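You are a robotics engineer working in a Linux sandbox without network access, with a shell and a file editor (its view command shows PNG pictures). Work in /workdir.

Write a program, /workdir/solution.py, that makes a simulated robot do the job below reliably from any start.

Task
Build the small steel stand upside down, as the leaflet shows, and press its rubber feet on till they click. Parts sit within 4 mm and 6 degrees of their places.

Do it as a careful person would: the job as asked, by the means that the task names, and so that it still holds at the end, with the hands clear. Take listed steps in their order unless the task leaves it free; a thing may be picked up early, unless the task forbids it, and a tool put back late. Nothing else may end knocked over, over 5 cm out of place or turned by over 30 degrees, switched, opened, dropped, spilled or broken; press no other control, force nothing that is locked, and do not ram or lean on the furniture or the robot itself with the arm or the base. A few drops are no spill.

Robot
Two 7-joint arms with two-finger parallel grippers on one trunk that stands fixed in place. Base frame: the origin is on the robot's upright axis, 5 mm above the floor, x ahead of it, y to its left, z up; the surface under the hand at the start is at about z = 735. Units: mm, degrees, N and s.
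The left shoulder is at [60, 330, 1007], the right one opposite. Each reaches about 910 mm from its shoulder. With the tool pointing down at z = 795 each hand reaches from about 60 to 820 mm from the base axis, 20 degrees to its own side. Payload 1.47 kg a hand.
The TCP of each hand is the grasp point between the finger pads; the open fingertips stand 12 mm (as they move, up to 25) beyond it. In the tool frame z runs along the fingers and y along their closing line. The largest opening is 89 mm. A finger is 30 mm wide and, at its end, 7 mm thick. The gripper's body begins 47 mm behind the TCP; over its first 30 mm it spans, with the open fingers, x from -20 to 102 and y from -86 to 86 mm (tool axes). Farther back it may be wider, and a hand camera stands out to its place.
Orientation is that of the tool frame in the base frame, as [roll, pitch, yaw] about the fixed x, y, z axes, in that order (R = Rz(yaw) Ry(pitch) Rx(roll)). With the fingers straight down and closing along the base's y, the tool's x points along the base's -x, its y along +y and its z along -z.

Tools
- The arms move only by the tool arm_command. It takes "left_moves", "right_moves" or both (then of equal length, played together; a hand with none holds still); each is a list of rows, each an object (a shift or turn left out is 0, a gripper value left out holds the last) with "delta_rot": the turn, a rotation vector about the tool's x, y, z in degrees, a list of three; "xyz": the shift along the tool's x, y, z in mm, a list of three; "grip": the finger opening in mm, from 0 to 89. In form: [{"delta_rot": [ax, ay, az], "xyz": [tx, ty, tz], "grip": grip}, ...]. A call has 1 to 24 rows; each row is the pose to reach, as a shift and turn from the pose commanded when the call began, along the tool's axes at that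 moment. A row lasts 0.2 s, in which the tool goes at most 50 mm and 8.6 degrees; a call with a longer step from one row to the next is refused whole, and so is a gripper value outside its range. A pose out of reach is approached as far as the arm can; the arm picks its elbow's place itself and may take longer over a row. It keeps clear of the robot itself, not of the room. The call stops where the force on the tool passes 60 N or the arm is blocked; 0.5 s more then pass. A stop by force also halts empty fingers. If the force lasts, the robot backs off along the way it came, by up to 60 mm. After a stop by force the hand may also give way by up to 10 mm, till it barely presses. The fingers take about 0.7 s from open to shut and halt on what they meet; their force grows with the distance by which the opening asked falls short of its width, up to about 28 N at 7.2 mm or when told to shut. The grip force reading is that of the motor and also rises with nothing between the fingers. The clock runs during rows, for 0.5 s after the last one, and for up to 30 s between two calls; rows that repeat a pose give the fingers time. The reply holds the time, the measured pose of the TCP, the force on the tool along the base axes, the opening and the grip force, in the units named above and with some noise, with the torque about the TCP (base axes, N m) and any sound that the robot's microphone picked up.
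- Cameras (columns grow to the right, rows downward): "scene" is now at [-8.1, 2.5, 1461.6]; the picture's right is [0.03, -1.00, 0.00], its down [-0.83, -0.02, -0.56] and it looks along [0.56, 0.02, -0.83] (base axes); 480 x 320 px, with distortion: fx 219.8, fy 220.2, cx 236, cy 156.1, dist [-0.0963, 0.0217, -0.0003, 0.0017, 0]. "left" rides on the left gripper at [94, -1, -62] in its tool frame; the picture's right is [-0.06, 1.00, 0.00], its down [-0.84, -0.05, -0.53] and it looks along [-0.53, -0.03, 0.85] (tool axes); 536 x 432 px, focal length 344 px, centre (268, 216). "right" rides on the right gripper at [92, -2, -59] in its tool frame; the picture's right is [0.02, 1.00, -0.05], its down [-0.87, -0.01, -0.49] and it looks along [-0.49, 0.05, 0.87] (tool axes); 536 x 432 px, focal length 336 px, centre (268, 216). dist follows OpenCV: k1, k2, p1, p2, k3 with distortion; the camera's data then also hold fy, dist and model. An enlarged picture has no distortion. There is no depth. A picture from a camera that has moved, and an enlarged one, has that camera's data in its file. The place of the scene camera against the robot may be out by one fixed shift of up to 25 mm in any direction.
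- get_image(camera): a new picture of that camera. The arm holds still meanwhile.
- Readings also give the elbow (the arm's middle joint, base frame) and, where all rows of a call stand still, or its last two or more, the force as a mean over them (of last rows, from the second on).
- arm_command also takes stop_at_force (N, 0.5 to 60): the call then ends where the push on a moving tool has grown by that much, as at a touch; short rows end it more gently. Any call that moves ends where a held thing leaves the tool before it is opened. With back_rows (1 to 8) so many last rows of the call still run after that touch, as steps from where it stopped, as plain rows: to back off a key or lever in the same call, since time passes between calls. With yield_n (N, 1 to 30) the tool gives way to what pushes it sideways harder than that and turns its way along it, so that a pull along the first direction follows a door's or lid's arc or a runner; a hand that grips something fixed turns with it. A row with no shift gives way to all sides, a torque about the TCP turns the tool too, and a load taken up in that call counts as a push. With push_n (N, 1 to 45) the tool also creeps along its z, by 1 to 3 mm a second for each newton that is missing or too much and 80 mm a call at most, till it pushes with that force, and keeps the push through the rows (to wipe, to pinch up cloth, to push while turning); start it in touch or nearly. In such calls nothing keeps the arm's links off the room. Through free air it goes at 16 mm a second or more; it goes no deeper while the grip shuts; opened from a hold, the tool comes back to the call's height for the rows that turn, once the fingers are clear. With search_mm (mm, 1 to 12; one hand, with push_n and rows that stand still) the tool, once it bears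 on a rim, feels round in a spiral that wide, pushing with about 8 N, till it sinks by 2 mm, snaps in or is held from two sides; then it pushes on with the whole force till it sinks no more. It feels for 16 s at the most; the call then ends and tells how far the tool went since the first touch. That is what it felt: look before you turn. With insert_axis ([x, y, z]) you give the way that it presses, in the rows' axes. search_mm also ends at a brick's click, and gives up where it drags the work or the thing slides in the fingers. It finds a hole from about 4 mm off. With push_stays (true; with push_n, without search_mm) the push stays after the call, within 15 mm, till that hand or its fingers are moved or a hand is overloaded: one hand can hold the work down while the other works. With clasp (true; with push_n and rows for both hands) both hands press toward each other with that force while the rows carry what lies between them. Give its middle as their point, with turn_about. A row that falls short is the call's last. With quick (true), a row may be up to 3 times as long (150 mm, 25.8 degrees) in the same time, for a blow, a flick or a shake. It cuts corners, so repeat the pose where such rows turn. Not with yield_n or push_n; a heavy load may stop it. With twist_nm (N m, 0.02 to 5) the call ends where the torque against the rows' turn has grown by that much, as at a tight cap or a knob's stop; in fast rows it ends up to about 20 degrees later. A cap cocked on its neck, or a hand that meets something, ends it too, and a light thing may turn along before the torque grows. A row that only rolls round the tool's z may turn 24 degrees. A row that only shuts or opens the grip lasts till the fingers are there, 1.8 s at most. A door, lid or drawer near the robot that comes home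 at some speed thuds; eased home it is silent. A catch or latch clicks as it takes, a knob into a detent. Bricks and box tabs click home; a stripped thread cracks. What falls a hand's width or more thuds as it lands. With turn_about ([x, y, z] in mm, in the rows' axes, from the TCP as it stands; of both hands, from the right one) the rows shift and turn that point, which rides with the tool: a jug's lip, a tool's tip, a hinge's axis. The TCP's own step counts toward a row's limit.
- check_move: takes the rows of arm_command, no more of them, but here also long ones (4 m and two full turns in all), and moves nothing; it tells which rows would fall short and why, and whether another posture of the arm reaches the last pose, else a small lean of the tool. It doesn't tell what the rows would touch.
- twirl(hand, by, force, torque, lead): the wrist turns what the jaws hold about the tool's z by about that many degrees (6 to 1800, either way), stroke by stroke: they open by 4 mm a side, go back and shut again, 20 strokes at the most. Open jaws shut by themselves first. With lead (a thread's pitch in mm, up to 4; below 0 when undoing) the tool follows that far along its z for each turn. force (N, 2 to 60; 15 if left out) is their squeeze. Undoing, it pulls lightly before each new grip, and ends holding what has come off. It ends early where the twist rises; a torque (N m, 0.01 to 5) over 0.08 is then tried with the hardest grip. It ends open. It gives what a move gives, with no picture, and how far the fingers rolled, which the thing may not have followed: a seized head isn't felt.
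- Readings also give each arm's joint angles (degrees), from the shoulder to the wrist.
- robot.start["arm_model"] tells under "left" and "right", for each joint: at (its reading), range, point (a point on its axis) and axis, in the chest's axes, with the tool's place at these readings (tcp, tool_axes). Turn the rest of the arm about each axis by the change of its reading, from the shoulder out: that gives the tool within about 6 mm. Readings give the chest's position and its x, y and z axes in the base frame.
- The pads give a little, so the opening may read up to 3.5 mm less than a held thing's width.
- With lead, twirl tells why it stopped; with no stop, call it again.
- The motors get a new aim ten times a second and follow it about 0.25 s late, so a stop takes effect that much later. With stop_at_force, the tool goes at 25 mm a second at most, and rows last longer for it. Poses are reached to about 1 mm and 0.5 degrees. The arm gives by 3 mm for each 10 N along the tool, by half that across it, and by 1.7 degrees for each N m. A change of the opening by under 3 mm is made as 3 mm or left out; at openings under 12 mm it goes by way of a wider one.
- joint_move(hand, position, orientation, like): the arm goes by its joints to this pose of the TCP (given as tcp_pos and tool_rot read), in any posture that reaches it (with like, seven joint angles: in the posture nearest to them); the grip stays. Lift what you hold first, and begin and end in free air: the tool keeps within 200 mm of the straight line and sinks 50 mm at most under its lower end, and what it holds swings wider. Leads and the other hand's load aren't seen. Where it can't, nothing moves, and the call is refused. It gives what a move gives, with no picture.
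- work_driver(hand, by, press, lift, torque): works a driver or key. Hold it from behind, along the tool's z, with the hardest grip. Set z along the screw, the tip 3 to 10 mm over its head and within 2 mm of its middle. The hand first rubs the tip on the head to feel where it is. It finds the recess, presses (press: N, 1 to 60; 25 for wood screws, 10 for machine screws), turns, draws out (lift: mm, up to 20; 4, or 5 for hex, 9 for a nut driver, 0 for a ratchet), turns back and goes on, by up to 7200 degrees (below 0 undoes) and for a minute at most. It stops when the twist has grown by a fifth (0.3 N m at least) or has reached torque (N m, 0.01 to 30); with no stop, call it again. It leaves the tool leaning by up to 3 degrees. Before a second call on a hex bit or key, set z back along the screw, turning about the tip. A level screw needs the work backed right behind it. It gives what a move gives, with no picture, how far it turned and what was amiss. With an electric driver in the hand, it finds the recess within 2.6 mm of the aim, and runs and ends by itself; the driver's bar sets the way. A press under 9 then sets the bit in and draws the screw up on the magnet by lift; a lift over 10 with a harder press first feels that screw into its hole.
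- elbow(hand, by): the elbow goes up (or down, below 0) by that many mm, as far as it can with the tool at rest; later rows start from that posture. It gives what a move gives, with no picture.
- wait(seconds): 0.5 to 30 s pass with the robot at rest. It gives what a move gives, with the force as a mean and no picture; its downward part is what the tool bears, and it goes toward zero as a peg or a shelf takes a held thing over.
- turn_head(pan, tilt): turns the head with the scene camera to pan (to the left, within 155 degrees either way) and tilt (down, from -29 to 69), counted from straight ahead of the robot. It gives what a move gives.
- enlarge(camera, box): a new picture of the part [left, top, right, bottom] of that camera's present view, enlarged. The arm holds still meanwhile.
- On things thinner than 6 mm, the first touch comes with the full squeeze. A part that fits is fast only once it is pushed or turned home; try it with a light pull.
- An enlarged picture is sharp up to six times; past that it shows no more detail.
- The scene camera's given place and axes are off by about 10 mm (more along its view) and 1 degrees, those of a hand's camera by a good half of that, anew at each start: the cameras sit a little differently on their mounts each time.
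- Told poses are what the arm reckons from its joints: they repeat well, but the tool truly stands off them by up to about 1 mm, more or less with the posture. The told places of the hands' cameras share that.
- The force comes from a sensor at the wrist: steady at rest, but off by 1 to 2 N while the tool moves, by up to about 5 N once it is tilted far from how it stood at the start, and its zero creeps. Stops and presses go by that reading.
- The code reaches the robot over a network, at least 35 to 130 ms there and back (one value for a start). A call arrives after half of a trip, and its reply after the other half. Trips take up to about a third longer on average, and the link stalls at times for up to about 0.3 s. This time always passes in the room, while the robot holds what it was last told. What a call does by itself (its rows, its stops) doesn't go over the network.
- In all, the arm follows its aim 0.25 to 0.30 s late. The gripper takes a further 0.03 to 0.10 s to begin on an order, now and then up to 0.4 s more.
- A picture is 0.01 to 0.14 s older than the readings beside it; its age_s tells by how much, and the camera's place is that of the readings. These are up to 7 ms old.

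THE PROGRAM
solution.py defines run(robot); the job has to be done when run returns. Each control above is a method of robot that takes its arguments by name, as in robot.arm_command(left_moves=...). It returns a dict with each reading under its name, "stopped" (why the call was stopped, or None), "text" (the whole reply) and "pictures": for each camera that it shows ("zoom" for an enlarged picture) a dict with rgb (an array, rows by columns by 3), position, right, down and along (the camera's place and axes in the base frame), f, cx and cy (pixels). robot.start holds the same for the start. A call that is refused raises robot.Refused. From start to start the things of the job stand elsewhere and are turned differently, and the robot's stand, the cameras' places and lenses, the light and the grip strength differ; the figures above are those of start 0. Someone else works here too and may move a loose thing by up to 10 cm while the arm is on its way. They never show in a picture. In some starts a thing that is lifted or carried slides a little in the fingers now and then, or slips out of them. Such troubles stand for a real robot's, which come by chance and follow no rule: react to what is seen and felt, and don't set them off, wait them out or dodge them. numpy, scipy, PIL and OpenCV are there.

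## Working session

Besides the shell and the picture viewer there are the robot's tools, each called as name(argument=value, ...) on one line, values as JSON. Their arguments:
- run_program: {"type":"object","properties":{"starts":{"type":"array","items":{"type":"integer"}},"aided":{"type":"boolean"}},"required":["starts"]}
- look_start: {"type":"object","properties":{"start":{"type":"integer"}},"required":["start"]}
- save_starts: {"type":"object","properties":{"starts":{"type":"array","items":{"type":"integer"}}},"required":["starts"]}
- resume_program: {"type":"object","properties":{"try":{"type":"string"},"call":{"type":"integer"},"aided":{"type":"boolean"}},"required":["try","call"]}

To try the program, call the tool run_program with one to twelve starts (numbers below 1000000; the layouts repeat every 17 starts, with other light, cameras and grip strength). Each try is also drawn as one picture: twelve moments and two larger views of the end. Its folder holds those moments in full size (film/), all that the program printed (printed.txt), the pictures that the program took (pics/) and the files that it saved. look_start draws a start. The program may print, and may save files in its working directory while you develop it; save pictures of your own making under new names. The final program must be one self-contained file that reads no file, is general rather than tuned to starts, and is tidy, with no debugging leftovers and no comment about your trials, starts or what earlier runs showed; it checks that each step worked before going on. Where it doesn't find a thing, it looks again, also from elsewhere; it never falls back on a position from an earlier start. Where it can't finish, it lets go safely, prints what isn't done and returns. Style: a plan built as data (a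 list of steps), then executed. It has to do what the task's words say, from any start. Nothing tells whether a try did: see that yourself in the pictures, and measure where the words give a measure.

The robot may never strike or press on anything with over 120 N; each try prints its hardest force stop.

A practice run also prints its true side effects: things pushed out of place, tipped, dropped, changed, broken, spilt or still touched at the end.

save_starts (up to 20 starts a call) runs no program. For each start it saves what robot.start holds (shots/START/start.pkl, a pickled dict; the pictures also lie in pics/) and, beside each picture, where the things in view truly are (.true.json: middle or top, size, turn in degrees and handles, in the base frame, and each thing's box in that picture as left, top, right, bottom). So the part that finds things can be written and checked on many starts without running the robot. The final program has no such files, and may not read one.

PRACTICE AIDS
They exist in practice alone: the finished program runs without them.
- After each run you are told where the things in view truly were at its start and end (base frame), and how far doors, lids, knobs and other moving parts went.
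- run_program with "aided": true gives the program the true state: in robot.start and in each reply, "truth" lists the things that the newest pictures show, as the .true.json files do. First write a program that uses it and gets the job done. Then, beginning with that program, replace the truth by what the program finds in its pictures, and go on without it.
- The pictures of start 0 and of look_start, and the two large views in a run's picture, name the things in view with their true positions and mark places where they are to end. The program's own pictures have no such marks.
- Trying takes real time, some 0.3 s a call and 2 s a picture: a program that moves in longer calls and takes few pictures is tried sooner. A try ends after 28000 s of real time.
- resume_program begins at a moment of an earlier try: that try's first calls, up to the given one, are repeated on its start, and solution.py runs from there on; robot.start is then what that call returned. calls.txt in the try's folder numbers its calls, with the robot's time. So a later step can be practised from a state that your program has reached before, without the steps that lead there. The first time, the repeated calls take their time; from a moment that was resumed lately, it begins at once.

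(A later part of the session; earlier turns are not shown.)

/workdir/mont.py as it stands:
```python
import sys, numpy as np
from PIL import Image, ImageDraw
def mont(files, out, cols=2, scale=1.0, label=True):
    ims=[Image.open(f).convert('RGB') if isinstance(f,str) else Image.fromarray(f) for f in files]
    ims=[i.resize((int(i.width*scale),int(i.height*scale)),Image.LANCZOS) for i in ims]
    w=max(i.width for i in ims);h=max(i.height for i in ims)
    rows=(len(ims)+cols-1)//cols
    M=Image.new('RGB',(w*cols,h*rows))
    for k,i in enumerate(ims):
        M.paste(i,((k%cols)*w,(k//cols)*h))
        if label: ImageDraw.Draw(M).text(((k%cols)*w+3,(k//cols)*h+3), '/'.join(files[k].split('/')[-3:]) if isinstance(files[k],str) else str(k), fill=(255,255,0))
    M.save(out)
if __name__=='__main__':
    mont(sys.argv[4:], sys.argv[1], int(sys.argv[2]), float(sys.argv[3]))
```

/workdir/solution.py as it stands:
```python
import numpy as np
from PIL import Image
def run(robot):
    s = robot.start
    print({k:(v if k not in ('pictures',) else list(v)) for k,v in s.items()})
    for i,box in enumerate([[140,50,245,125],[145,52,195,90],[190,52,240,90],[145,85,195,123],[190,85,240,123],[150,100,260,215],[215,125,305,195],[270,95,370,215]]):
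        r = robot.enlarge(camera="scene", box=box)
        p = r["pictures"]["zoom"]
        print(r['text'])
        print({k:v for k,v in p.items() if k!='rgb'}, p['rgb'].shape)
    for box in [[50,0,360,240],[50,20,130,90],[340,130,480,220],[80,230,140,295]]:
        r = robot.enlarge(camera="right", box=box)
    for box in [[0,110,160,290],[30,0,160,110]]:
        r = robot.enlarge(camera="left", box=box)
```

View /workdir/pics/m1.png

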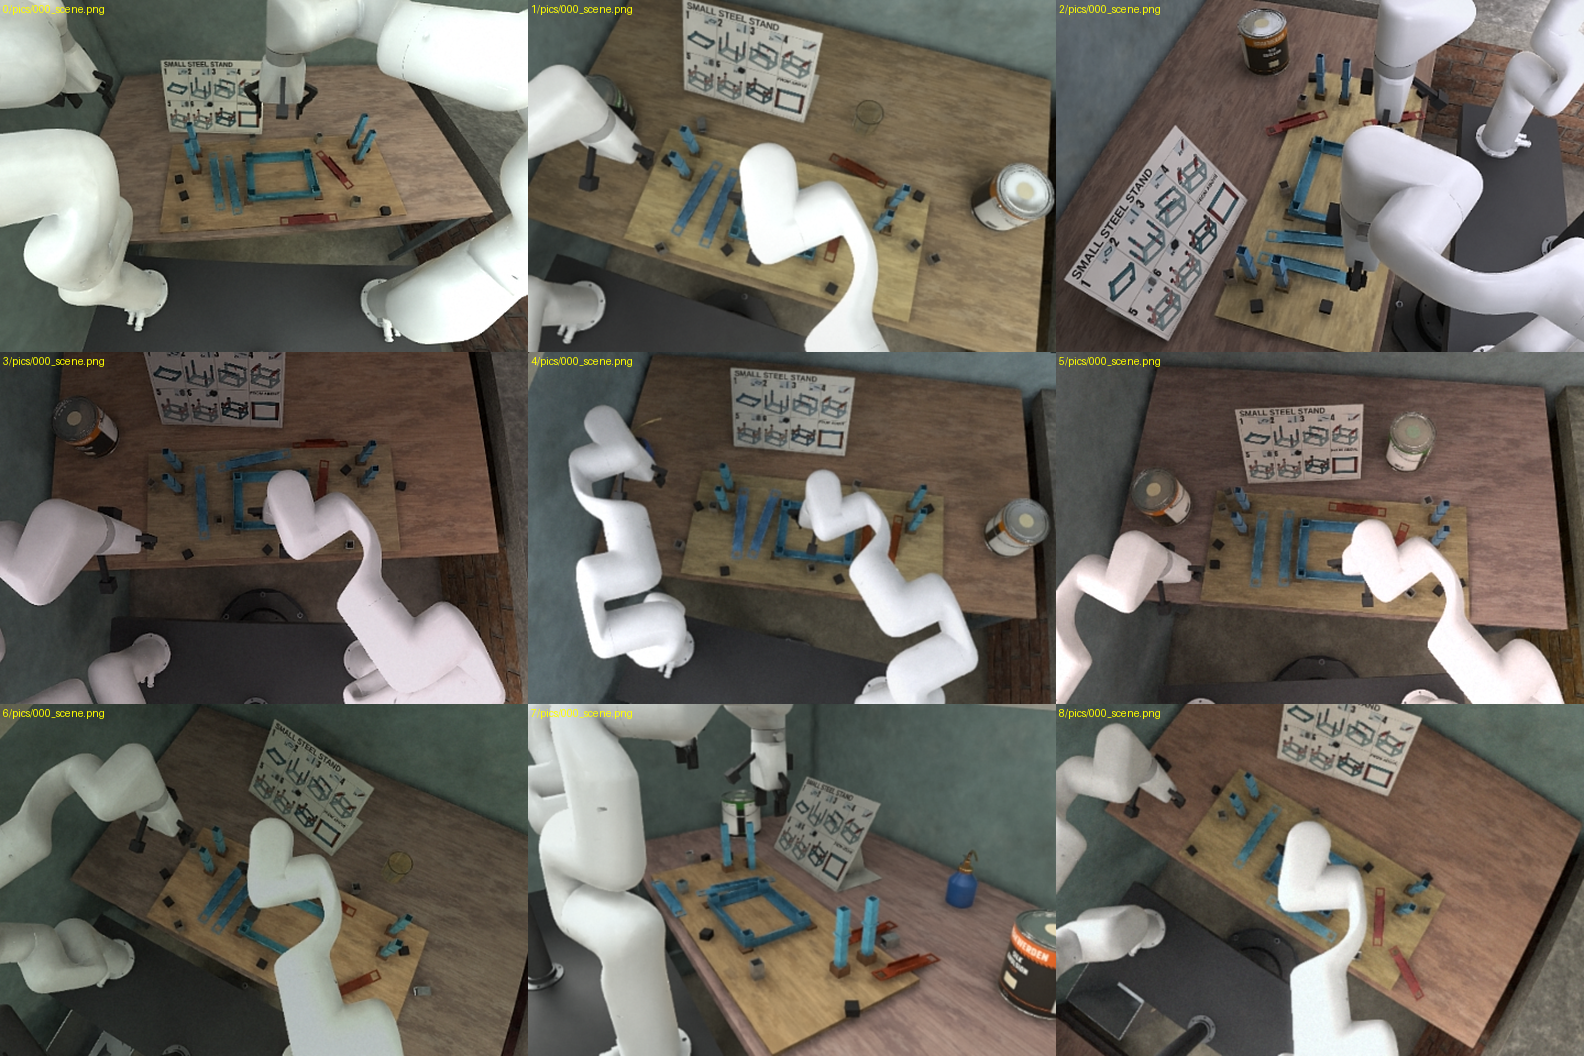

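View /workdir/pics/m2.png

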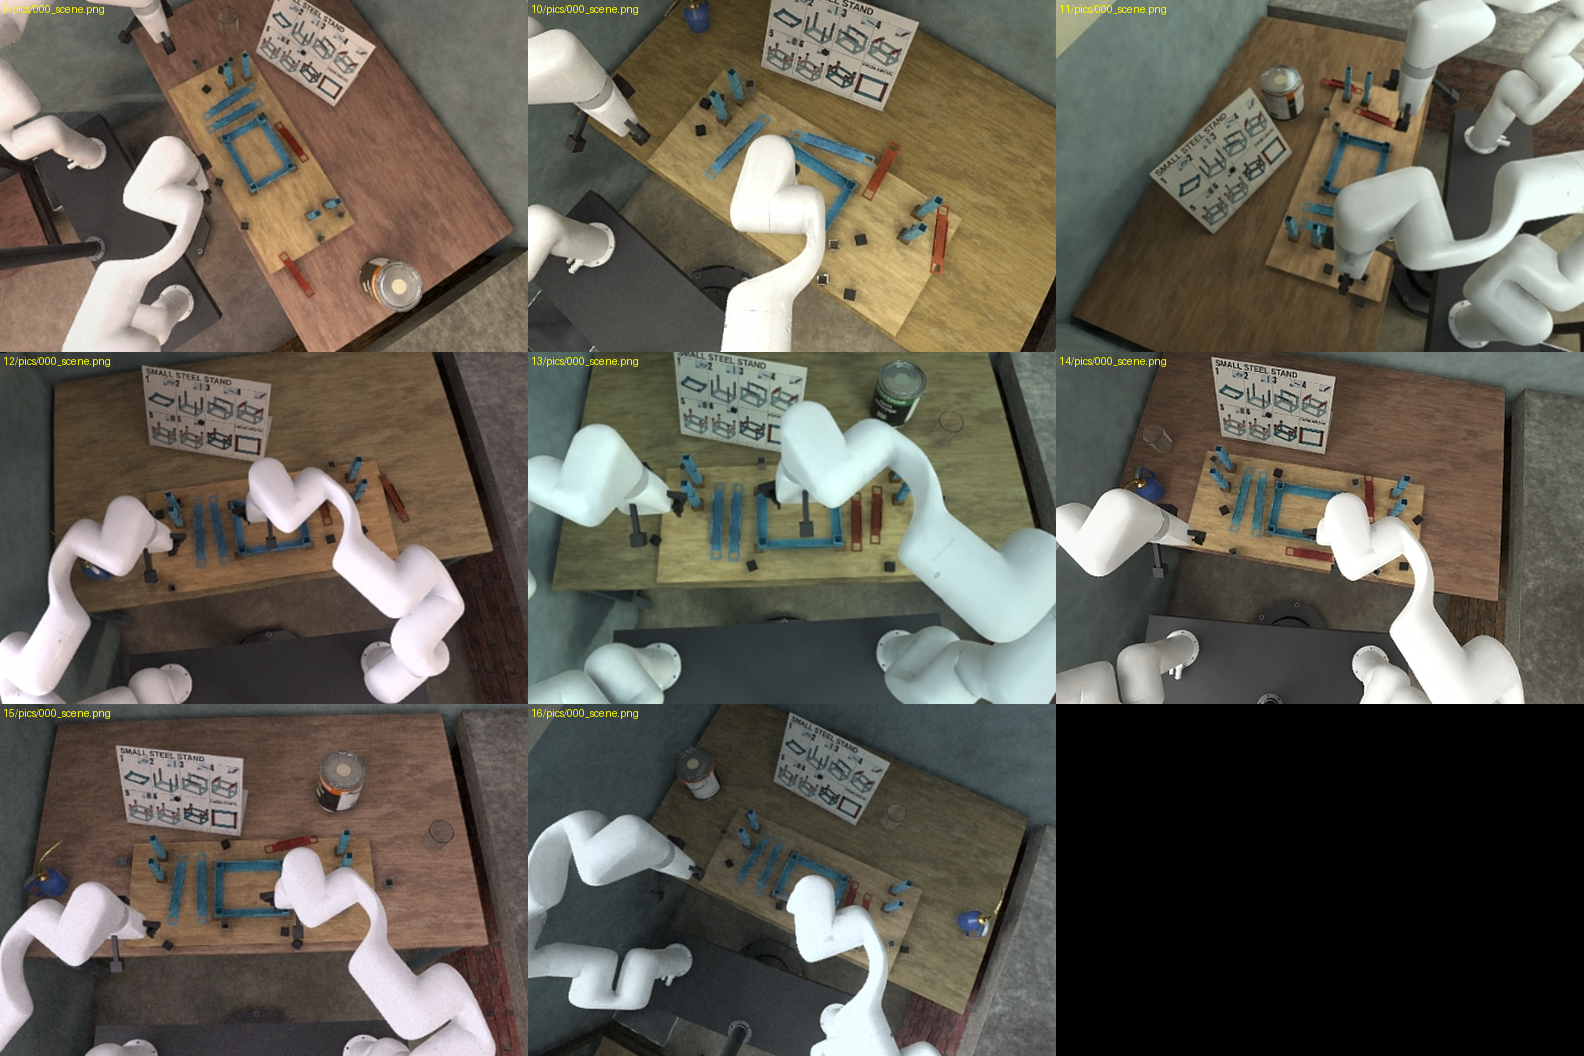

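```bash
cd /workdir && python3 - <<'EOF'
import json, pickle
for s in range(17):
    st=pickle.load(open(f'shots/{s}/start.pkl','rb'))
    th={}
    for c in ['scene','left','right']:
        for t in json.load(open(f'shots/{s}/pics/000_{c}.true.json'))['things']:
            th[(t['name'],tuple(t.get('centre',t.get('top'))))]=t
    print('==',s, st['left_tcp_pos'], st['left_tool_rot'], st['right_tcp_pos'], st['right_tool_rot'], st.get('head pan, tilt'), st['chest position'], st['pictures']['scene']['position'])
    names=sorted(set(k[0] for k in th))
    for n in names:
        L=[t for k,t in th.items() if k[0]==n]
        print('  ',n, [int(v) for v in L[0]['size']], ' '.join(f"({int(t['centre'][0])},{int(t['centre'][1])},z{int(t['foot_top_z'][0])},{int(t['yaw'])}"+(f",TILT{t['tilt']}" if t['tilt'] else '')+(f",SZ{t['size']}" if t['size']!=L[0]['size'] else '')+')' for t in L))
EOF
```

```text
== 0 [461.7, 463.4, 1075.4] [-180.0, 0.0, -180.0] [462.1, -22.2, 1049.0] [179.9, 0.0, 180.0] [1.6, 55.7] [0.1, -0.0, 1006.9] [  -8.1    2.5 1461.6]
   long rail [243, 30, 13] (429,120,z746,14) (441,178,z746,-165)
   rubber foot [27, 27, 19] (431,309,z746,108) (335,-396,z746,90) (367,278,z746,-152)
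   short rail [186, 30, 13] (504,-247,z746,32) (301,-140,z746,-84)
   square sleeve [25, 25, 39] (620,58,z746,97) (636,-199,z746,-162) (361,-294,z746,81) (267,248,z746,-166)
   stand frame [242, 185, 38] (463,-49,z746,-83)
   stand leg [27, 27, 161] (476,253,z746,97) (544,-341,z746,97) (620,-332,z746,97) (551,261,z746,97)
== 1 [407.4, 218.5, 1065.5] [180.0, 0.0, 179.9] [372.8, -119.7, 1075.3] [180.0, 0.0, 180.0] None [0.0, 0.0, 1007.1] [ 195.9 -206.5 1811.4]
   long rail [238, 30, 13] (422,67,z760,178) (430,139,z760,-10)
   rubber foot [26, 26, 19] (507,261,z760,75) (617,-465,z760,-12) (299,-292,z760,-104) (314,5,z760,148)
   short rail [182, 30, 13] (457,-267,z760,0) (647,-281,z749,76,TILT11)
   square sleeve [24, 24, 38] (649,211,z749,26,TILT90) (453,-537,z749,129) (471,-474,z760,147) (264,172,z760,138)
   stand leg [26, 26, 158] (484,190,z760,91) (496,-369,z760,89) (571,-394,z760,91) (558,192,z760,91)
== 2 [387.4, 253.2, 1087.3] [180.0, 0.0, -179.9] [389.2, -49.3, 1066.3] [180.0, 0.2, -179.9] None [0.0, -0.1, 1006.8] [ 385.7  518.9 1709.5]
   long rail [245, 31, 13] (511,97,z754,-174) (512,175,z754,177)
   rubber foot [27, 27, 19] (602,290,z754,110) (643,-446,z754,-170) (296,-455,z754,-42) (447,257,z754,87)
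   short rail [187, 31, 13] (649,-260,z754,34) (368,-332,z754,-154)
   square sleeve [25, 25, 39] (619,-21,z754,-146) (350,-261,z754,19) (647,-327,z754,82) (680,240,z754,-155)
   stand leg [27, 27, 163] (555,227,z754,178) (526,-375,z754,87) (602,-379,z754,87) (632,223,z754,87)
== 3 [375.4, 270.1, 1098.8] [180.0, 0.1, -180.0] [457.3, -69.6, 989.7] [-180.0, 0.0, 180.0] None [-0.0, 0.1, 1007.1] [ 319.7  -35.9 1817.7]
   long rail [241, 30, 13] (684,27,z747,-77) (540,190,z747,-173)
   rubber foot [26, 26, 19] (371,225,z747,30) (611,-458,z735,-13) (656,-273,z747,-44) (391,-25,z747,47)
   short rail [184, 30, 13] (747,-190,z735,-87,TILT30) (598,-195,z747,-6)
   square sleeve [24, 24, 39] (480,130,z747,-82) (468,-216,z747,-122) (411,-278,z747,179) (593,351,z747,56)
   stand leg [26, 26, 160] (577,265,z747,-173) (615,-326,z747,94) (690,-321,z747,94) (652,269,z747,94)
== 4 [452.8, 441.3, 1099.9] [180.0, 0.0, -180.0] [462.1, -33.7, 990.8] [179.9, 0.1, -180.0] None [-0.0, -0.1, 1007.2] [  59.3  -90.1 2124.4]
   long rail [255, 32, 14] (522,157,z744,175) (507,237,z744,-170)
   rubber foot [28, 28, 20] (330,239,z744,110) (696,-379,z744,-141) (388,-127,z744,-142) (529,392,z744,133)
   short rail [195, 32, 14] (534,-189,z744,-176) (554,-281,z744,-2)
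   square sleeve [26, 26, 41] (534,335,z744,7) (398,-34,z744,-153) (719,-122,z744,-10) (379,411,z732,85)
   stand leg [28, 28, 169] (542,296,z744,98) (610,-328,z744,96) (689,-320,z744,96) (621,304,z744,-88)
== 5 [438.4, 310.8, 1051.8] [180.0, 0.0, -179.9] [437.0, -151.2, 1067.9] [-180.0, 0.0, -179.9] None [-0.0, -0.0, 1006.8] [ 209.3  -62.5 2093.4]
   long rail [255, 32, 14] (582,64,z748,175) (582,153,z748,174)
   rubber foot [28, 28, 20] (598,287,z748,-37) (436,-488,z748,17) (417,-418,z748,-42) (531,297,z748,88)
   short rail [195, 32, 14] (557,-295,z748,156) (704,-178,z748,-99)
   square sleeve [26, 26, 41] (771,253,z748,112) (713,-411,z748,110) (411,-322,z748,135) (717,272,z748,16)
   stand leg [28, 28, 169] (643,202,z748,84) (573,-420,z748,84) (652,-429,z748,88) (722,194,z748,84)
== 6 [401.2, 229.8, 1102.3] [-180.0, 0.0, 179.9] [386.2, -66.1, 1076.1] [180.0, -0.1, 179.8] None [-0.0, 0.1, 1007.0] [ 117.3 -181.4 1885.7]
   long rail [250, 31, 14] (404,66,z759,172) (414,125,z759,173)
   rubber foot [27, 27, 20] (378,338,z747,-117) (258,-97,z759,-4) (491,-474,z759,122) (298,269,z759,-21)
   short rail [192, 31, 14] (320,-368,z759,-41) (542,-195,z759,-93)
   square sleeve [25, 25, 40] (244,190,z759,143) (402,-570,z747,26,TILT90) (614,-260,z747,34) (500,289,z759,-145)
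   stand leg [27, 27, 166] (457,199,z759,90) (454,-417,z759,90) (532,-418,z759,88) (535,199,z759,89)
== 7 [366.3, 283.0, 1106.9] [-179.9, 0.0, 180.0] [461.9, -29.0, 1041.5] [180.0, 0.0, 180.0] None [-0.1, 0.0, 1006.9] [  26.9 -846.8 1299.8]
   long rail [239, 30, 13] (430,138,z756,172) (232,182,z756,-88)
   rubber foot [26, 26, 19] (492,338,z756,-26) (260,-64,z756,38) (405,-437,z756,58) (423,382,z745,-67,TILT90)
   short rail [183, 30, 13] (593,-396,z745,-1,TILT7) (609,-252,z745,-176,TILT6)
   square sleeve [24, 24, 38] (281,187,z756,-158) (626,-307,z745,171,TILT90) (300,-253,z756,178) (375,405,z745,-102)
   stand leg [26, 26, 158] (451,253,z756,90) (455,-334,z756,90) (530,-333,z756,4) (524,225,z756,78)
== 8 [438.2, 395.5, 999.9] [180.0, 0.0, 180.0] [461.2, -40.4, 1025.3] [-180.0, 0.0, -180.0] None [0.1, -0.1, 1007.1] [ 341.6 -121.4 1847.4]
   long rail [245, 31, 13] (361,-77,z747,-89) (511,192,z747,180)
   rubber foot [27, 27, 19] (353,348,z747,-105) (692,-356,z735,146,TILT31) (616,-173,z747,-12) (571,407,z735,-172,TILT90)
   short rail [187, 31, 13] (392,-454,z735,62,TILT6) (498,-284,z747,-152)
   square sleeve [25, 25, 39] (676,68,z747,-139) (589,-397,z747,-163) (506,324,z747,135)
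   stand frame [244, 186, 38] (500,-26,z747,-90)
   stand leg [27, 27, 162] (548,275,z747,90) (547,-327,z747,90) (623,-327,z747,90) (624,275,z747,-92)
== 9 [520.8, 354.3, 1071.0] [180.0, 0.1, 179.9] [384.7, -72.8, 1073.0] [-180.0, 0.0, 180.0] None [-0.0, -0.0, 1007.0] [ 446.9 -255.7 1858.7]
   long rail [241, 30, 13] (612,134,z760,176) (627,198,z760,-179)
   rubber foot [26, 26, 19] (579,290,z760,-161) (422,-52,z760,36) (414,-238,z760,-128) (674,327,z760,138)
   short rail [184, 30, 13] (473,-483,z748,-89,TILT5) (735,-73,z760,-88)
   square sleeve [24, 24, 39] (602,409,z748,-74) (719,-395,z760,130) (611,-420,z760,137) (723,330,z760,-92)
   stand leg [26, 26, 160] (667,253,z760,86) (629,-338,z760,86) (704,-342,z760,86) (742,248,z760,86)
== 10 [365.6, 283.5, 1099.4] [180.0, 0.0, -179.9] [460.5, -40.0, 990.7] [179.9, -0.2, 179.9] None [0.1, 0.2, 1007.1] [ 333.6 -202.2 1803.1]
   long rail [256, 32, 14] (715,-25,z743,-72) (545,199,z743,177)
   rubber foot [28, 28, 20] (510,319,z743,47) (408,-312,z743,-64) (545,-250,z743,-130) (586,369,z743,101)
   short rail [196, 32, 14] (685,-424,z743,-154) (748,-180,z743,-173)
   square sleeve [26, 26, 41] (622,330,z743,49) (484,-200,z743,131) (393,-231,z743,35) (712,291,z743,43)
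   stand leg [28, 28, 170] (582,287,z743,94) (627,-341,z743,4) (707,-335,z743,94) (662,293,z743,94)
== 11 [430.7, 315.9, 1059.8] [-180.0, 0.0, -180.0] [385.2, -72.4, 1091.0] [-180.0, 0.0, -180.0] None [0.1, 0.1, 1007.1] [ 440.7  481.1 1691.7]
   long rail [247, 31, 13] (506,100,z742,-178) (500,170,z742,176)
   rubber foot [27, 27, 19] (492,285,z742,-92) (455,-522,z730,85) (376,351,z730,173)
   short rail [189, 31, 13] (637,-462,z742,-7) (464,-329,z742,167)
   square sleeve [25, 25, 39] (382,288,z742,166) (655,-294,z742,33) (597,-231,z742,72) (327,144,z742,-68)
   stand frame [246, 188, 39] (484,-84,z742,-92)
   stand leg [27, 27, 164] (545,217,z742,88) (519,-389,z742,88) (596,-393,z742,2) (622,213,z742,88)
== 12 [414.2, 275.6, 1089.4] [-179.9, 0.0, 180.0] [462.4, -10.9, 1094.1] [180.0, -0.1, -180.0] None [-0.1, -0.0, 1006.9] [ 114.4   32.3 2164.2]
   long rail [244, 30, 13] (545,145,z749,-173) (542,209,z749,180)
   rubber foot [27, 27, 19] (483,305,z749,100) (488,-336,z749,-151) (471,-225,z749,8) (615,340,z749,-82)
   short rail [187, 30, 13] (613,-215,z749,7) (597,-469,z738,-161,TILT9)
   square sleeve [25, 25, 39] (357,305,z749,-177) (389,-296,z749,-138) (725,-261,z749,94) (387,362,z749,-135)
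   stand leg [27, 27, 162] (575,271,z749,93) (604,-328,z749,93) (680,-325,z749,93) (623,278,z749,-79)
== 13 [393.3, 244.3, 1054.6] [-180.0, 0.0, -180.0] [384.8, -72.1, 1092.6] [-180.0, 0.0, 180.0] None [0.0, -0.1, 1006.9] [  90.2  -42.7 1775. ]
   long rail [251, 31, 14] (472,114,z743,176) (480,170,z743,-2)
   rubber foot [27, 27, 20] (329,67,z743,-162) (644,-191,z743,-166) (303,-334,z743,-97) (422,356,z731,-131,TILT25)
   short rail [192, 31, 14] (452,-253,z743,174) (472,-317,z743,170)
   square sleeve [26, 26, 40] (656,29,z743,-176) (652,274,z743,33)
   stand frame [250, 191, 39] (471,-79,z743,-91)
   stand kit board [844, 373, 36] (471,-79,z731,-91)
   stand leg [27, 27, 167] (528,229,z743,89) (513,-389,z743,89) (591,-391,z743,89) (606,227,z743,89)
== 14 [400.5, 232.1, 1080.7] [180.0, 0.0, -179.9] [432.5, -164.5, 1052.6] [-180.0, 0.1, -179.9] None [-0.0, 0.0, 1007.1] [ 273.  -119.5 1832. ]
   long rail [255, 32, 14] (600,110,z753,-180) (611,178,z753,-7)
   rubber foot [28, 28, 20] (722,54,z753,-15) (404,-431,z753,178) (579,-481,z753,134) (561,236,z753,-147)
   short rail [195, 32, 14] (650,-298,z753,-176) (422,-102,z753,86)
   square sleeve [26, 26, 41] (748,296,z753,-125) (376,-328,z753,154) (696,-240,z753,10) (407,176,z753,116)
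   stand leg [28, 28, 169] (650,242,z753,85) (592,-383,z753,-94) (671,-391,z753,85) (729,234,z753,85)
== 15 [374.6, 272.9, 1070.2] [-180.0, 0.1, -179.9] [446.0, -125.7, 1040.7] [180.0, 0.0, -180.0] None [0.0, 0.1, 1007.0] [ 135.8  -45.5 2105.4]
   long rail [237, 30, 13] (585,150,z752,-178) (582,230,z752,173)
   rubber foot [26, 26, 19] (734,75,z752,116) (393,-149,z741,63,TILT35) (434,-112,z752,84) (398,252,z752,152)
   short rail [182, 30, 13] (579,-175,z752,-170) (732,-145,z752,-77)
   square sleeve [24, 24, 38] (681,422,z741,-177,TILT90) (582,-451,z741,-80) (500,-295,z752,-73) (453,72,z752,179)
   stand leg [26, 26, 158] (620,281,z752,90) (624,-303,z752,90) (698,-303,z752,89) (694,282,z752,90)
== 16 [371.4, 276.6, 1100.3] [180.0, 0.0, -179.9] [383.7, -78.6, 1073.5] [180.0, 0.0, 180.0] None [0.1, 0.3, 1007.0] [ 306.2  -66.1 1816.5]
   long rail [248, 31, 14] (533,115,z746,177) (540,189,z746,168)
   rubber foot [27, 27, 20] (488,274,z746,-44) (360,-221,z746,-114) (398,-497,z735,103) (393,22,z746,-79)
   short rail [190, 31, 14] (495,-232,z746,179) (466,-296,z746,179)
   square sleeve [25, 25, 40] (598,335,z746,-49) (343,-302,z746,174) (399,-426,z746,-151) (696,265,z746,-29)
   stand leg [27, 27, 165] (587,230,z746,84) (526,-377,z746,84) (603,-385,z746,84) (664,223,z746,84)
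```

save_starts(starts=[17,18,24,25,34,41,1000,1001])

```text
shots/17: start.pkl, pics/000_scene.true.json, pics/000_right.true.json, pics/000_left.true.json
shots/18: start.pkl, pics/000_scene.true.json, pics/000_right.true.json, pics/000_left.true.json
shots/24: start.pkl, pics/000_scene.true.json, pics/000_right.true.json, pics/000_left.true.json
shots/25: start.pkl, pics/000_scene.true.json, pics/000_right.true.json, pics/000_left.true.json
shots/34: start.pkl, pics/000_scene.true.json, pics/000_right.true.json, pics/000_left.true.json
shots/41: start.pkl, pics/000_scene.true.json, pics/000_right.true.json, pics/000_left.true.json
shots/1000: start.pkl, pics/000_scene.true.json, pics/000_right.true.json, pics/000_left.true.json
shots/1001: start.pkl, pics/000_scene.true.json, pics/000_right.true.json, pics/000_left.true.json
```

```bash
cd /workdir && python3 - <<'EOF'
import json, pickle, numpy as np
from scipy.spatial.transform import Rotation as Ro
for s in [17,18,24,41]:
    st=pickle.load(open(f'shots/{s}/start.pkl','rb'))
    th={}
    for c in ['scene','left','right']:
        for t in json.load(open(f'shots/{s}/pics/000_{c}.true.json'))['things']:
            th[(t['name'],tuple(t.get('centre',t.get('top'))))]=t
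    print('==',s, st['left_tcp_pos'], st['right_tcp_pos'], st.get('head pan, tilt'), st['pictures']['scene']['position'])
    names=sorted(set(k[0] for k in th))
    for n in names:
        L=[t for k,t in th.items() if k[0]==n]
        print('  ',n, [int(v) for v in L[0]['size']], ' '.join(f"({int(t['centre'][0])},{int(t['centre'][1])},z{int(t['foot_top_z'][0])},{int(t['yaw'])}"+(f",TILT{t['tilt']}" if t['tilt'] else '')+(f",SZ{t['size']}" if t['size']!=L[0]['size'] else '')+')' for t in L))
np.set_printoptions(precision=2,suppress=True)
for s in list(range(12)):
    st=pickle.load(open(f'shots/{s}/start.pkl','rb'))
    for h in ['left','right']:
        p=st['pictures'][h]; R=Ro.from_euler('xyz',st[h+'_tool_rot'],degrees=True).as_matrix()
        print(s,h,p['rgb'].shape,p['f'],p['cx'],p['cy'],p.get('dist'),R.T@(p['position']-np.array(st[h+'_tcp_pos'])),R.T@p['along'],st[h+'_joint angles'])
EOF
python3 mont.py pics/m1.png 4 0.72 shots/{1,3,6,7,8,12,15,16}/pics/000_{right,left}.png
```

```text
== 17 [418.0, 380.1, 1069.4] [385.7, -65.3, 1056.1] None [ 233.   -89.8 1759. ]
   long rail [243, 30, 13] (429,120,z746,14) (441,178,z746,-165)
   rubber foot [27, 27, 19] (431,309,z746,108) (599,-381,z746,-70) (367,278,z746,-152)
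   short rail [186, 30, 13] (504,-247,z746,32) (301,-140,z746,-84)
   square sleeve [25, 25, 39] (620,58,z746,97) (636,-199,z746,-162) (361,-294,z746,81) (267,248,z746,-166)
   stand frame [242, 185, 38] (463,-49,z746,-83)
   stand leg [27, 27, 161] (476,253,z746,97) (544,-341,z746,97) (620,-332,z746,97) (551,261,z746,97)
== 18 [425.1, 183.3, 1059.6] [363.5, -145.8, 1080.4] None [ 135.7 -733.3 1551. ]
   long rail [238, 30, 13] (422,67,z760,178) (430,139,z760,-10)
   rubber foot [26, 26, 19] (507,261,z760,75) (617,-465,z760,-12) (299,-292,z760,-104) (314,5,z760,148)
   short rail [182, 30, 13] (457,-267,z760,0) (647,-281,z749,76,TILT11)
   square sleeve [24, 24, 38] (650,211,z749,30,TILT90) (453,-537,z749,129) (471,-474,z760,147) (264,172,z760,138)
   stand leg [26, 26, 158] (484,190,z760,91) (496,-369,z760,89) (571,-394,z760,91) (558,192,z760,91)
== 24 [483.7, 459.6, 1100.1] [462.3, -10.1, 1053.4] None [ -20.9  155.3 1825.2]
   long rail [239, 30, 13] (430,138,z756,172) (232,182,z756,-88)
   rubber foot [26, 26, 19] (492,338,z756,-26) (260,-64,z756,38) (405,-437,z756,58) (422,379,z745,-69,TILT90)
   short rail [183, 30, 13] (593,-396,z745,-1,TILT7) (609,-252,z745,-176,TILT6)
   square sleeve [24, 24, 38] (281,187,z756,-158) (625,-306,z745,4,TILT90) (300,-253,z756,178) (375,405,z745,-102)
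   stand leg [26, 26, 158] (451,253,z756,90) (455,-334,z756,90) (530,-333,z756,4) (524,225,z756,78)
== 41 [419.0, 312.3, 1056.3] [462.5, -23.0, 1053.2] None [  -7.4    9.9 2196.1]
   long rail [239, 30, 13] (430,138,z756,172) (232,182,z756,-88)
   rubber foot [26, 26, 19] (492,338,z756,-26) (260,-64,z756,38) (423,380,z745,-70,TILT90)
   short rail [183, 30, 13] (593,-396,z745,-1,TILT7) (609,-252,z745,-176,TILT6)
   square sleeve [24, 24, 38] (281,187,z756,-158) (627,-301,z745,-99,TILT90) (300,-253,z756,178) (375,405,z745,-102)
   stand frame [238, 182, 37] (407,-41,z756,-90)
   stand leg [26, 26, 158] (451,253,z756,90) (455,-334,z756,90) (530,-333,z756,4) (524,225,z756,78)
0 left (432, 536, 3) 344.2 268.0 216.0 None [ 94.6  -1.2 -62.1] [-0.53 -0.03  0.85] [-90.0, -24.6, 58.1, 109.8, 20.9, 84.2, 143.4]
0 right (432, 536, 3) 335.8 268.0 216.0 None [ 90.7   -1.49 -60.4 ] [-0.49  0.05  0.87] [28.9, 5.3, 9.0, 97.3, -0.8, 77.5, -142.0]
1 left (432, 536, 3) 349.7 268.0 216.0 None [ 92.31   3.74 -63.  ] [-0.55 -0.02  0.83] [70.6, -31.4, -40.3, 121.8, -19.8, 83.6, -143.1]
1 right (432, 536, 3) 374.5 268.0 216.0 None [ 85.5   5.8 -63.8] [-0.46  0.02  0.89] [56.1, -21.0, -18.1, 118.9, -6.5, 81.1, -139.9]
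2 left (432, 536, 3) 395.4 268.0 216.0 None [ 94.     0.46 -60.1 ] [-0.57 -0.06  0.82] [47.3, -31.0, -25.0, 122.7, -12.6, 86.0, -153.6]
2 right (432, 536, 3) 321.7 268.0 216.0 None [ 84.9   -5.75 -61.  ] [-0.51  0.03  0.86] [41.8, -9.2, -1.1, 110.6, -0.3, 78.5, -139.4]
3 left (432, 536, 3) 345.4 268.0 216.0 None [ 81.9   -3.1  -56.24] [-0.57  0.04  0.82] [63.4, -40.0, -34.7, 122.0, -21.5, 92.4, -145.5]
3 right (432, 536, 3) 361.8 268.0 216.0 None [ 86.2  -1.1 -57.7] [-0.45  0.05  0.89] [27.5, 0.2, 5.7, 112.9, -0.1, 66.8, -146.7]
4 left (432, 536, 3) 401.4 268.0 216.0 None [ 92.7   1.  -59.7] [-0.58  0.04  0.81] [-80.7, -24.4, 51.3, 108.3, 18.8, 87.7, 147.1]
4 right (432, 536, 3) 338.1 268.0 216.0 None [ 86.6   -0.6  -58.45] [-0.58  0.    0.82] [30.7, 4.8, 5.8, 107.4, -0.5, 67.7, -143.3]
5 left (432, 536, 3) 342.2 268.0 216.0 None [ 91.69   2.96 -57.9 ] [-0.49 -0.01  0.87] [70.0, -35.8, -50.7, 121.0, -27.1, 84.3, -151.7]
5 right (432, 536, 3) 349.2 268.0 216.0 None [ 89.99   5.86 -64.3 ] [-0.55  0.04  0.83] [65.3, -15.0, -34.8, 112.9, -8.7, 79.7, -147.1]
6 left (432, 536, 3) 387.0 268.0 216.0 None [ 92.29  -3.76 -58.1 ] [-0.59  0.04  0.81] [30.3, -23.8, -10.7, 117.5, -4.4, 86.0, -159.3]
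6 right (432, 536, 3) 405.5 268.0 216.0 None [ 88.52   0.59 -64.35] [-0.46 -0.01  0.89] [35.2, -11.5, 3.3, 111.2, 0.7, 80.3, -141.5]
7 left (432, 536, 3) 322.8 268.0 216.0 None [ 86.6   1.3 -57.3] [-0.58  0.01  0.81] [77.8, -50.4, -39.7, 120.8, -30.0, 100.5, -136.2]
7 right (432, 536, 3) 324.0 268.0 216.0 None [ 89.6   0.2 -61.9] [-0.57  0.04  0.82] [25.3, 4.5, 12.0, 99.4, -1.0, 76.1, -142.5]
8 left (432, 536, 3) 334.5 268.0 216.0 None [ 86.9   0.1 -57. ] [-0.49  0.    0.87] [-37.8, -19.6, 24.8, 129.4, 8.7, 68.8, 162.5]
8 right (432, 536, 3) 349.0 268.0 216.0 None [ 94.    5.9 -63.3] [-0.57 -0.01  0.82] [26.2, 3.2, 9.9, 103.7, -0.6, 73.2, -143.7]
9 left (432, 536, 3) 406.8 268.0 216.0 None [ 90.59  -5.76 -59.86] [-0.48 -0.03  0.88] [97.7, -42.9, -71.4, 100.9, -40.3, 94.3, -151.3]
9 right (432, 536, 3) 352.4 268.0 216.0 None [ 82.1   4.8 -58. ] [-0.5   0.07  0.86] [42.6, -12.6, -3.7, 112.8, -0.8, 79.8, -140.9]
10 left (432, 536, 3) 354.9 268.0 216.0 None [ 92.19   3.96 -60.2 ] [-0.48  0.07  0.87] [77.9, -51.2, -40.1, 122.2, -30.6, 99.8, -135.7]
10 right (432, 536, 3) 370.7 268.0 216.0 None [ 86.12  -4.74 -64.01] [-0.44 -0.01  0.9 ] [22.8, 4.0, 13.4, 108.3, -0.8, 67.8, -143.4]
11 left (432, 536, 3) 338.9 268.0 216.0 None [ 87.8   3.2 -59.8] [-0.49 -0.03  0.87] [-61.6, -35.7, 47.5, 121.2, 25.6, 85.2, 157.7]
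11 right (432, 536, 3) 400.9 268.0 216.0 None [ 85.1   0.3 -63. ] [-0.53 -0.    0.85] [38.7, -12.2, -0.2, 109.5, -0.1, 82.7, -141.5]
```

View /workdir/pics/m1.png

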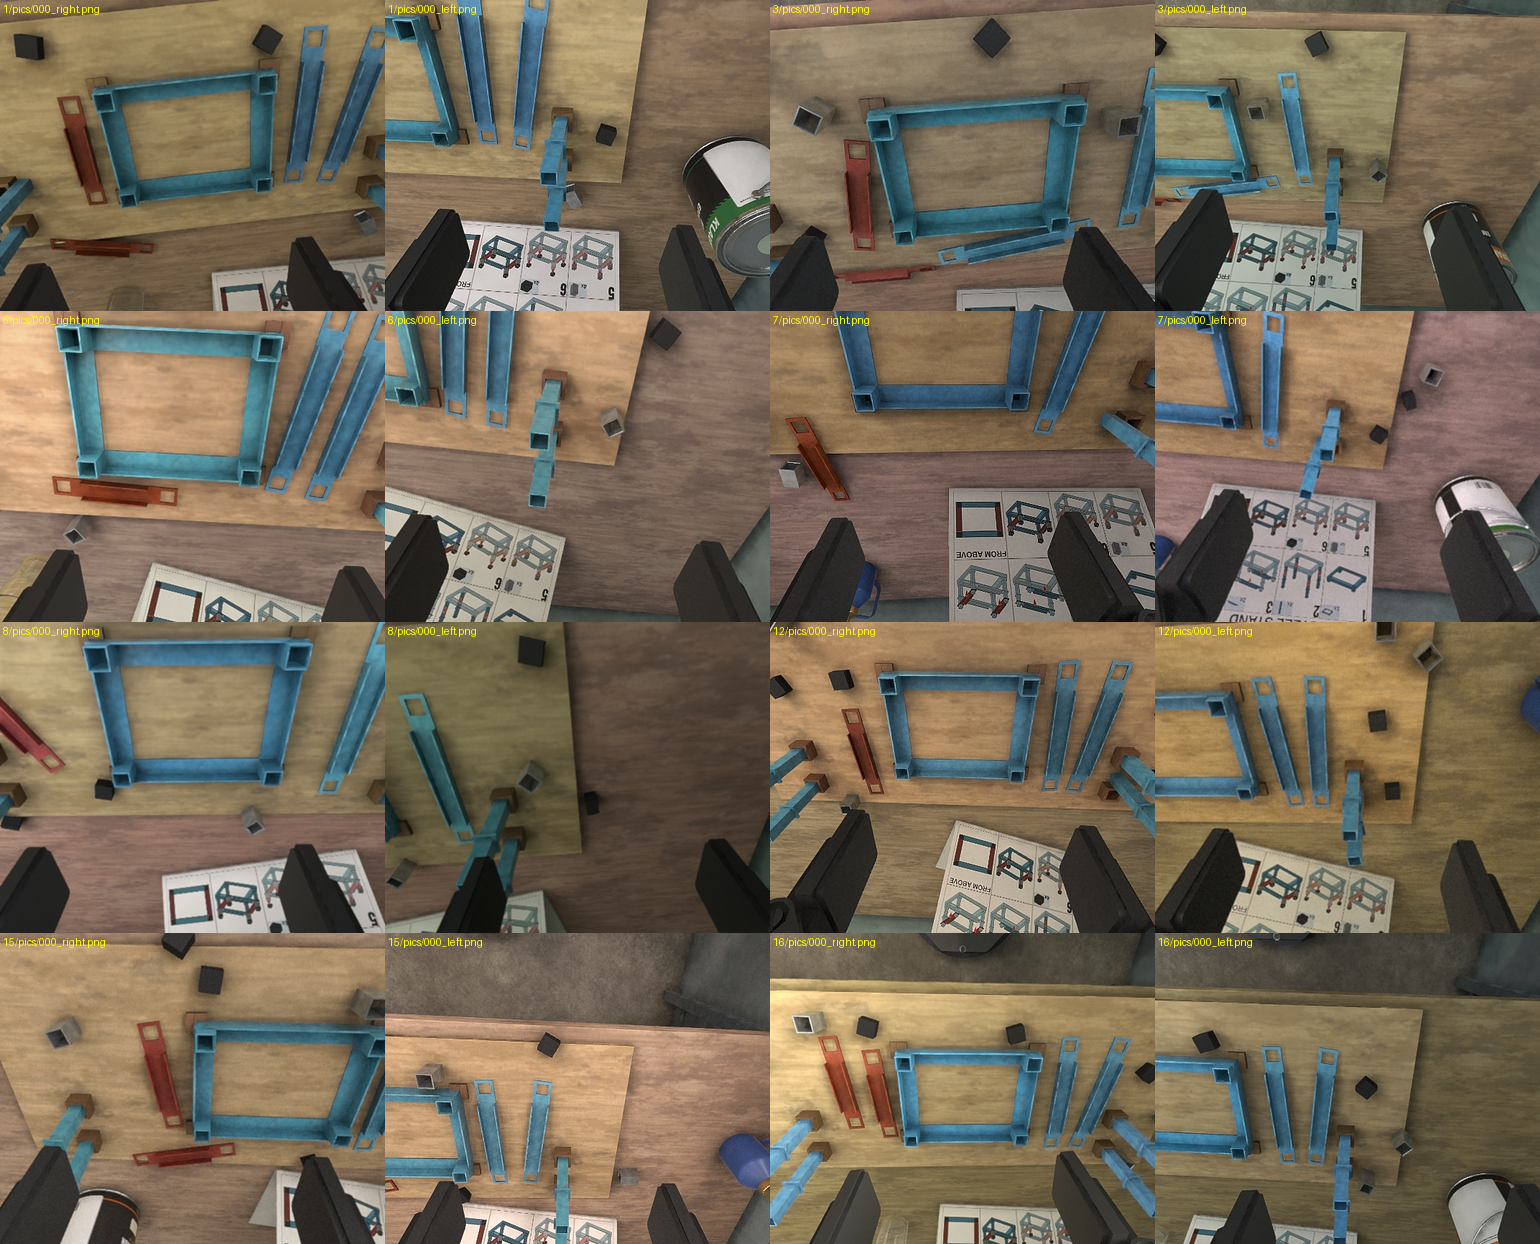

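```bash
mkdir -p /workdir/dev && cd /workdir/dev && cat > base0.py <<'EOF'
import numpy as np, cv2, pickle, time, os
from scipy.spatial.transform import Rotation
UP=np.array([0,0,1.])
def unit(v):
    v=np.asarray(v,float); return v/np.linalg.norm(v,axis=-1,keepdims=True)
def rot(v): return Rotation.from_rotvec(np.asarray(v,float),degrees=True).as_matrix()
def rotvec(R): return Rotation.from_matrix(R).as_rotvec(degrees=True)
def pose(p=(0,0,0),R=np.eye(3)):
    T=np.eye(4);T[:3,:3]=R;T[:3,3]=p;return T
inv=np.linalg.inv
def apply(T,p): return np.asarray(p,float)@T[:3,:3].T+T[:3,3]
def down(yaw,lean=0):
    # tool x points to yaw; lean>0 lifts the camera side
    return rot([0,0,yaw])@rot([0,-lean,0])@np.diag([1.,-1,-1])
LOG=[]
class Hand:
    def __init__(s,robot,side):
        s.robot=robot;s.side=side;s.read(robot.start);s.aim=s.T.copy()
        p=robot.start['pictures'][side]
        s.mount=inv(s.T)@pose(p['position'],np.array([p['right'],p['down'],p['along']]).T)
    def read(s,r):
        s.r=r
        if s.side+'_tcp_pos' in r:
            s.T=pose(r[s.side+'_tcp_pos'],Rotation.from_euler('xyz',r[s.side+'_tool_rot'],degrees=True).as_matrix())
            s.q=r[s.side+'_joint angles'];s.F=np.array(r[s.side+'_wrist_force']);s.open=r[s.side+'_opening']
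        return r
    def yaw(s):
        y=np.degrees(np.arctan2(s.aim[0,1],-s.aim[1,1]))
        ref=s.q[6]*(1 if s.side=='left' else -1)
        return y+360*round((ref-y)/360)
    def go(s,T,grip=None,step=45,turn=8,hold=0,yaw=None,**kw):
        A=s.aim.copy();y0=s.yaw()
        y1=np.degrees(np.arctan2(T[0,1],-T[1,1]))
        az=np.degrees(np.arctan2(T[1,3]-(330 if s.side=='left' else -330),T[0,3]-60))
        y1+=360*round((az-y1)/360)
        a=rot([0,0,-y0])@A[:3,:3];b=rot([0,0,-y1])@T[:3,:3];w=rotvec(b@a.T)
        n=int(max(1,np.ceil(np.linalg.norm(T[:3,3]-A[:3,3])/step),np.ceil((abs(y1-y0)+np.linalg.norm(w))/turn)))
        P=[pose(A[:3,3]+(T[:3,3]-A[:3,3])*u,rot([0,0,y0+(y1-y0)*u])@rot(w*u)@a) for u in np.arange(1,n+1)/n]+[T]*hold
        for i in range(0,len(P),24):
            rows=[]
            for Q in P[i:i+24]:
                D=inv(s.aim)@Q
                row={'xyz':D[:3,3].tolist(),'delta_rot':rotvec(D[:3,:3]).tolist()}
                if grip is not None: row['grip']=float(grip)
                rows.append(row)
            t0=time.time()
            r=s.read(s.robot.arm_command(**{s.side+'_moves':rows},**kw))
            s.aim=Q.copy()
            if r['stopped'] or 'push_n' in kw or 'yield_n' in kw:
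                s.aim=s.T.copy();break
        print(f"go {s.side} t={r['t']} real={time.time()-t0:.1f} n={len(P)} at",s.T[:3,3],'err',np.round(s.T[:3,3]-T[:3,3],2),np.round(rotvec(s.T[:3,:3]@T[:3,:3].T),2),'q',np.round(s.q).astype(int),'F',s.F,'open',s.open,r['stopped'] or '')
        return r
    def cam(s): return s.T@s.mount
    def look_from(s,point,yaw,lean,dist,**kw):
        R=down(yaw,lean);c=np.asarray(point,float)-dist*R@s.mount[:3,2]
        return s.go(pose(c-R@s.mount[:3,3],R),**kw)
    def pic(s,tag='',box=None):
        t0=time.time()
        r=s.robot.get_image(camera=s.side) if box is None else s.robot.enlarge(camera=s.side,box=[int(round(v)) for v in box])
        s.read(r)
        p=dict(r['pictures'][s.side if box is None else 'zoom']);p.update(tag=tag,side=s.side,T=s.T.copy(),q=s.q,open=s.open,truth=r.get('truth'),box=box)
        LOG.append(p);return p
    def zoom(s,point,radius,tag=''):
        p=s.robot.start['pictures'][s.side];c=apply(inv(s.cam()),point)
        u=p['cx']+p['f']*c[0]/c[2];v=p['cy']+p['f']*c[1]/c[2];h=max(36,p['f']*radius/c[2]);w=h*536/432
        u=np.clip(u,w,536-w);v=np.clip(v,h,432-h)
        return s.pic(tag,[u-w,v-h,u+w,v+h])
def save(robot,name='log.pkl'):
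    pickle.dump(dict(start=robot.start,pics=LOG),open(name,'wb'))
EOF
cat > e1.py <<'EOF'
def run(robot):
    print(os.getcwd(), os.listdir('.'))
    R=Hand(robot,'right');L=Hand(robot,'left')
    fr=np.array([463,-49,765.])
    corners=[fr+rot([0,0,-83])@[a*107,b*78,15] for a in(-1,1) for b in(-1,1)]
    k=0
    for yaw,lean,d in [(180,0,330),(180,25,330),(110,0,300),(40,30,330),(40,-15,330),(-30,0,300),(-100,10,330)]:
        R.look_from(fr,yaw,lean,d)
        p=R.pic('frame')
        if k==0: print(R.r['text'], R.r.keys())
        k+=1
        for c in corners: R.zoom(c,32,'corner')
    for tag,pt,rad,views in [('sleeve',[361,-294,766],35,[(-30,0,230),(60,30,230),(120,-15,230)]),('foot',[335,-396,756],30,[(120,-15,230),(60,20,230)]),('short',[301,-140,753],100,[(90,0,260),(0,0,260)])]:
        for yaw,lean,d in views:
            R.look_from(pt,yaw,lean,d);R.zoom(pt,rad,tag)
            if tag=='short':
                for e in(-1,1): R.zoom(pt+rot([0,0,-84])@[e*70,0,0],35,tag)
    R.go(pose([400,-250,1050],down(0)))
    for yaw,lean in [(100,-20),(150,0),(60,25)]:
        R.look_from([544,-341,860],yaw,lean,260);R.zoom([544,-341,840],90,'leg')
        for z in(900,850,760): R.zoom([544,-341,z],28,'leg')
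    R.go(pose([420,-200,1050],down(90)))
    for g in (89,60,45,30,20,0):
        R.go(R.aim,grip=g);R.pic('fingers')
        print(R.r['text'] if g==20 else '')
    robot.get_image(camera='scene')
    for d in [0.2,0.2,0.2,0.5,-0.2,-0.2,-0.5,1,-1]:
        R.go(pose([d,d,d])@R.aim)
    save(robot)
EOF
cat base0.py e1.py > ../solution.py
```

```text
(no output)
```

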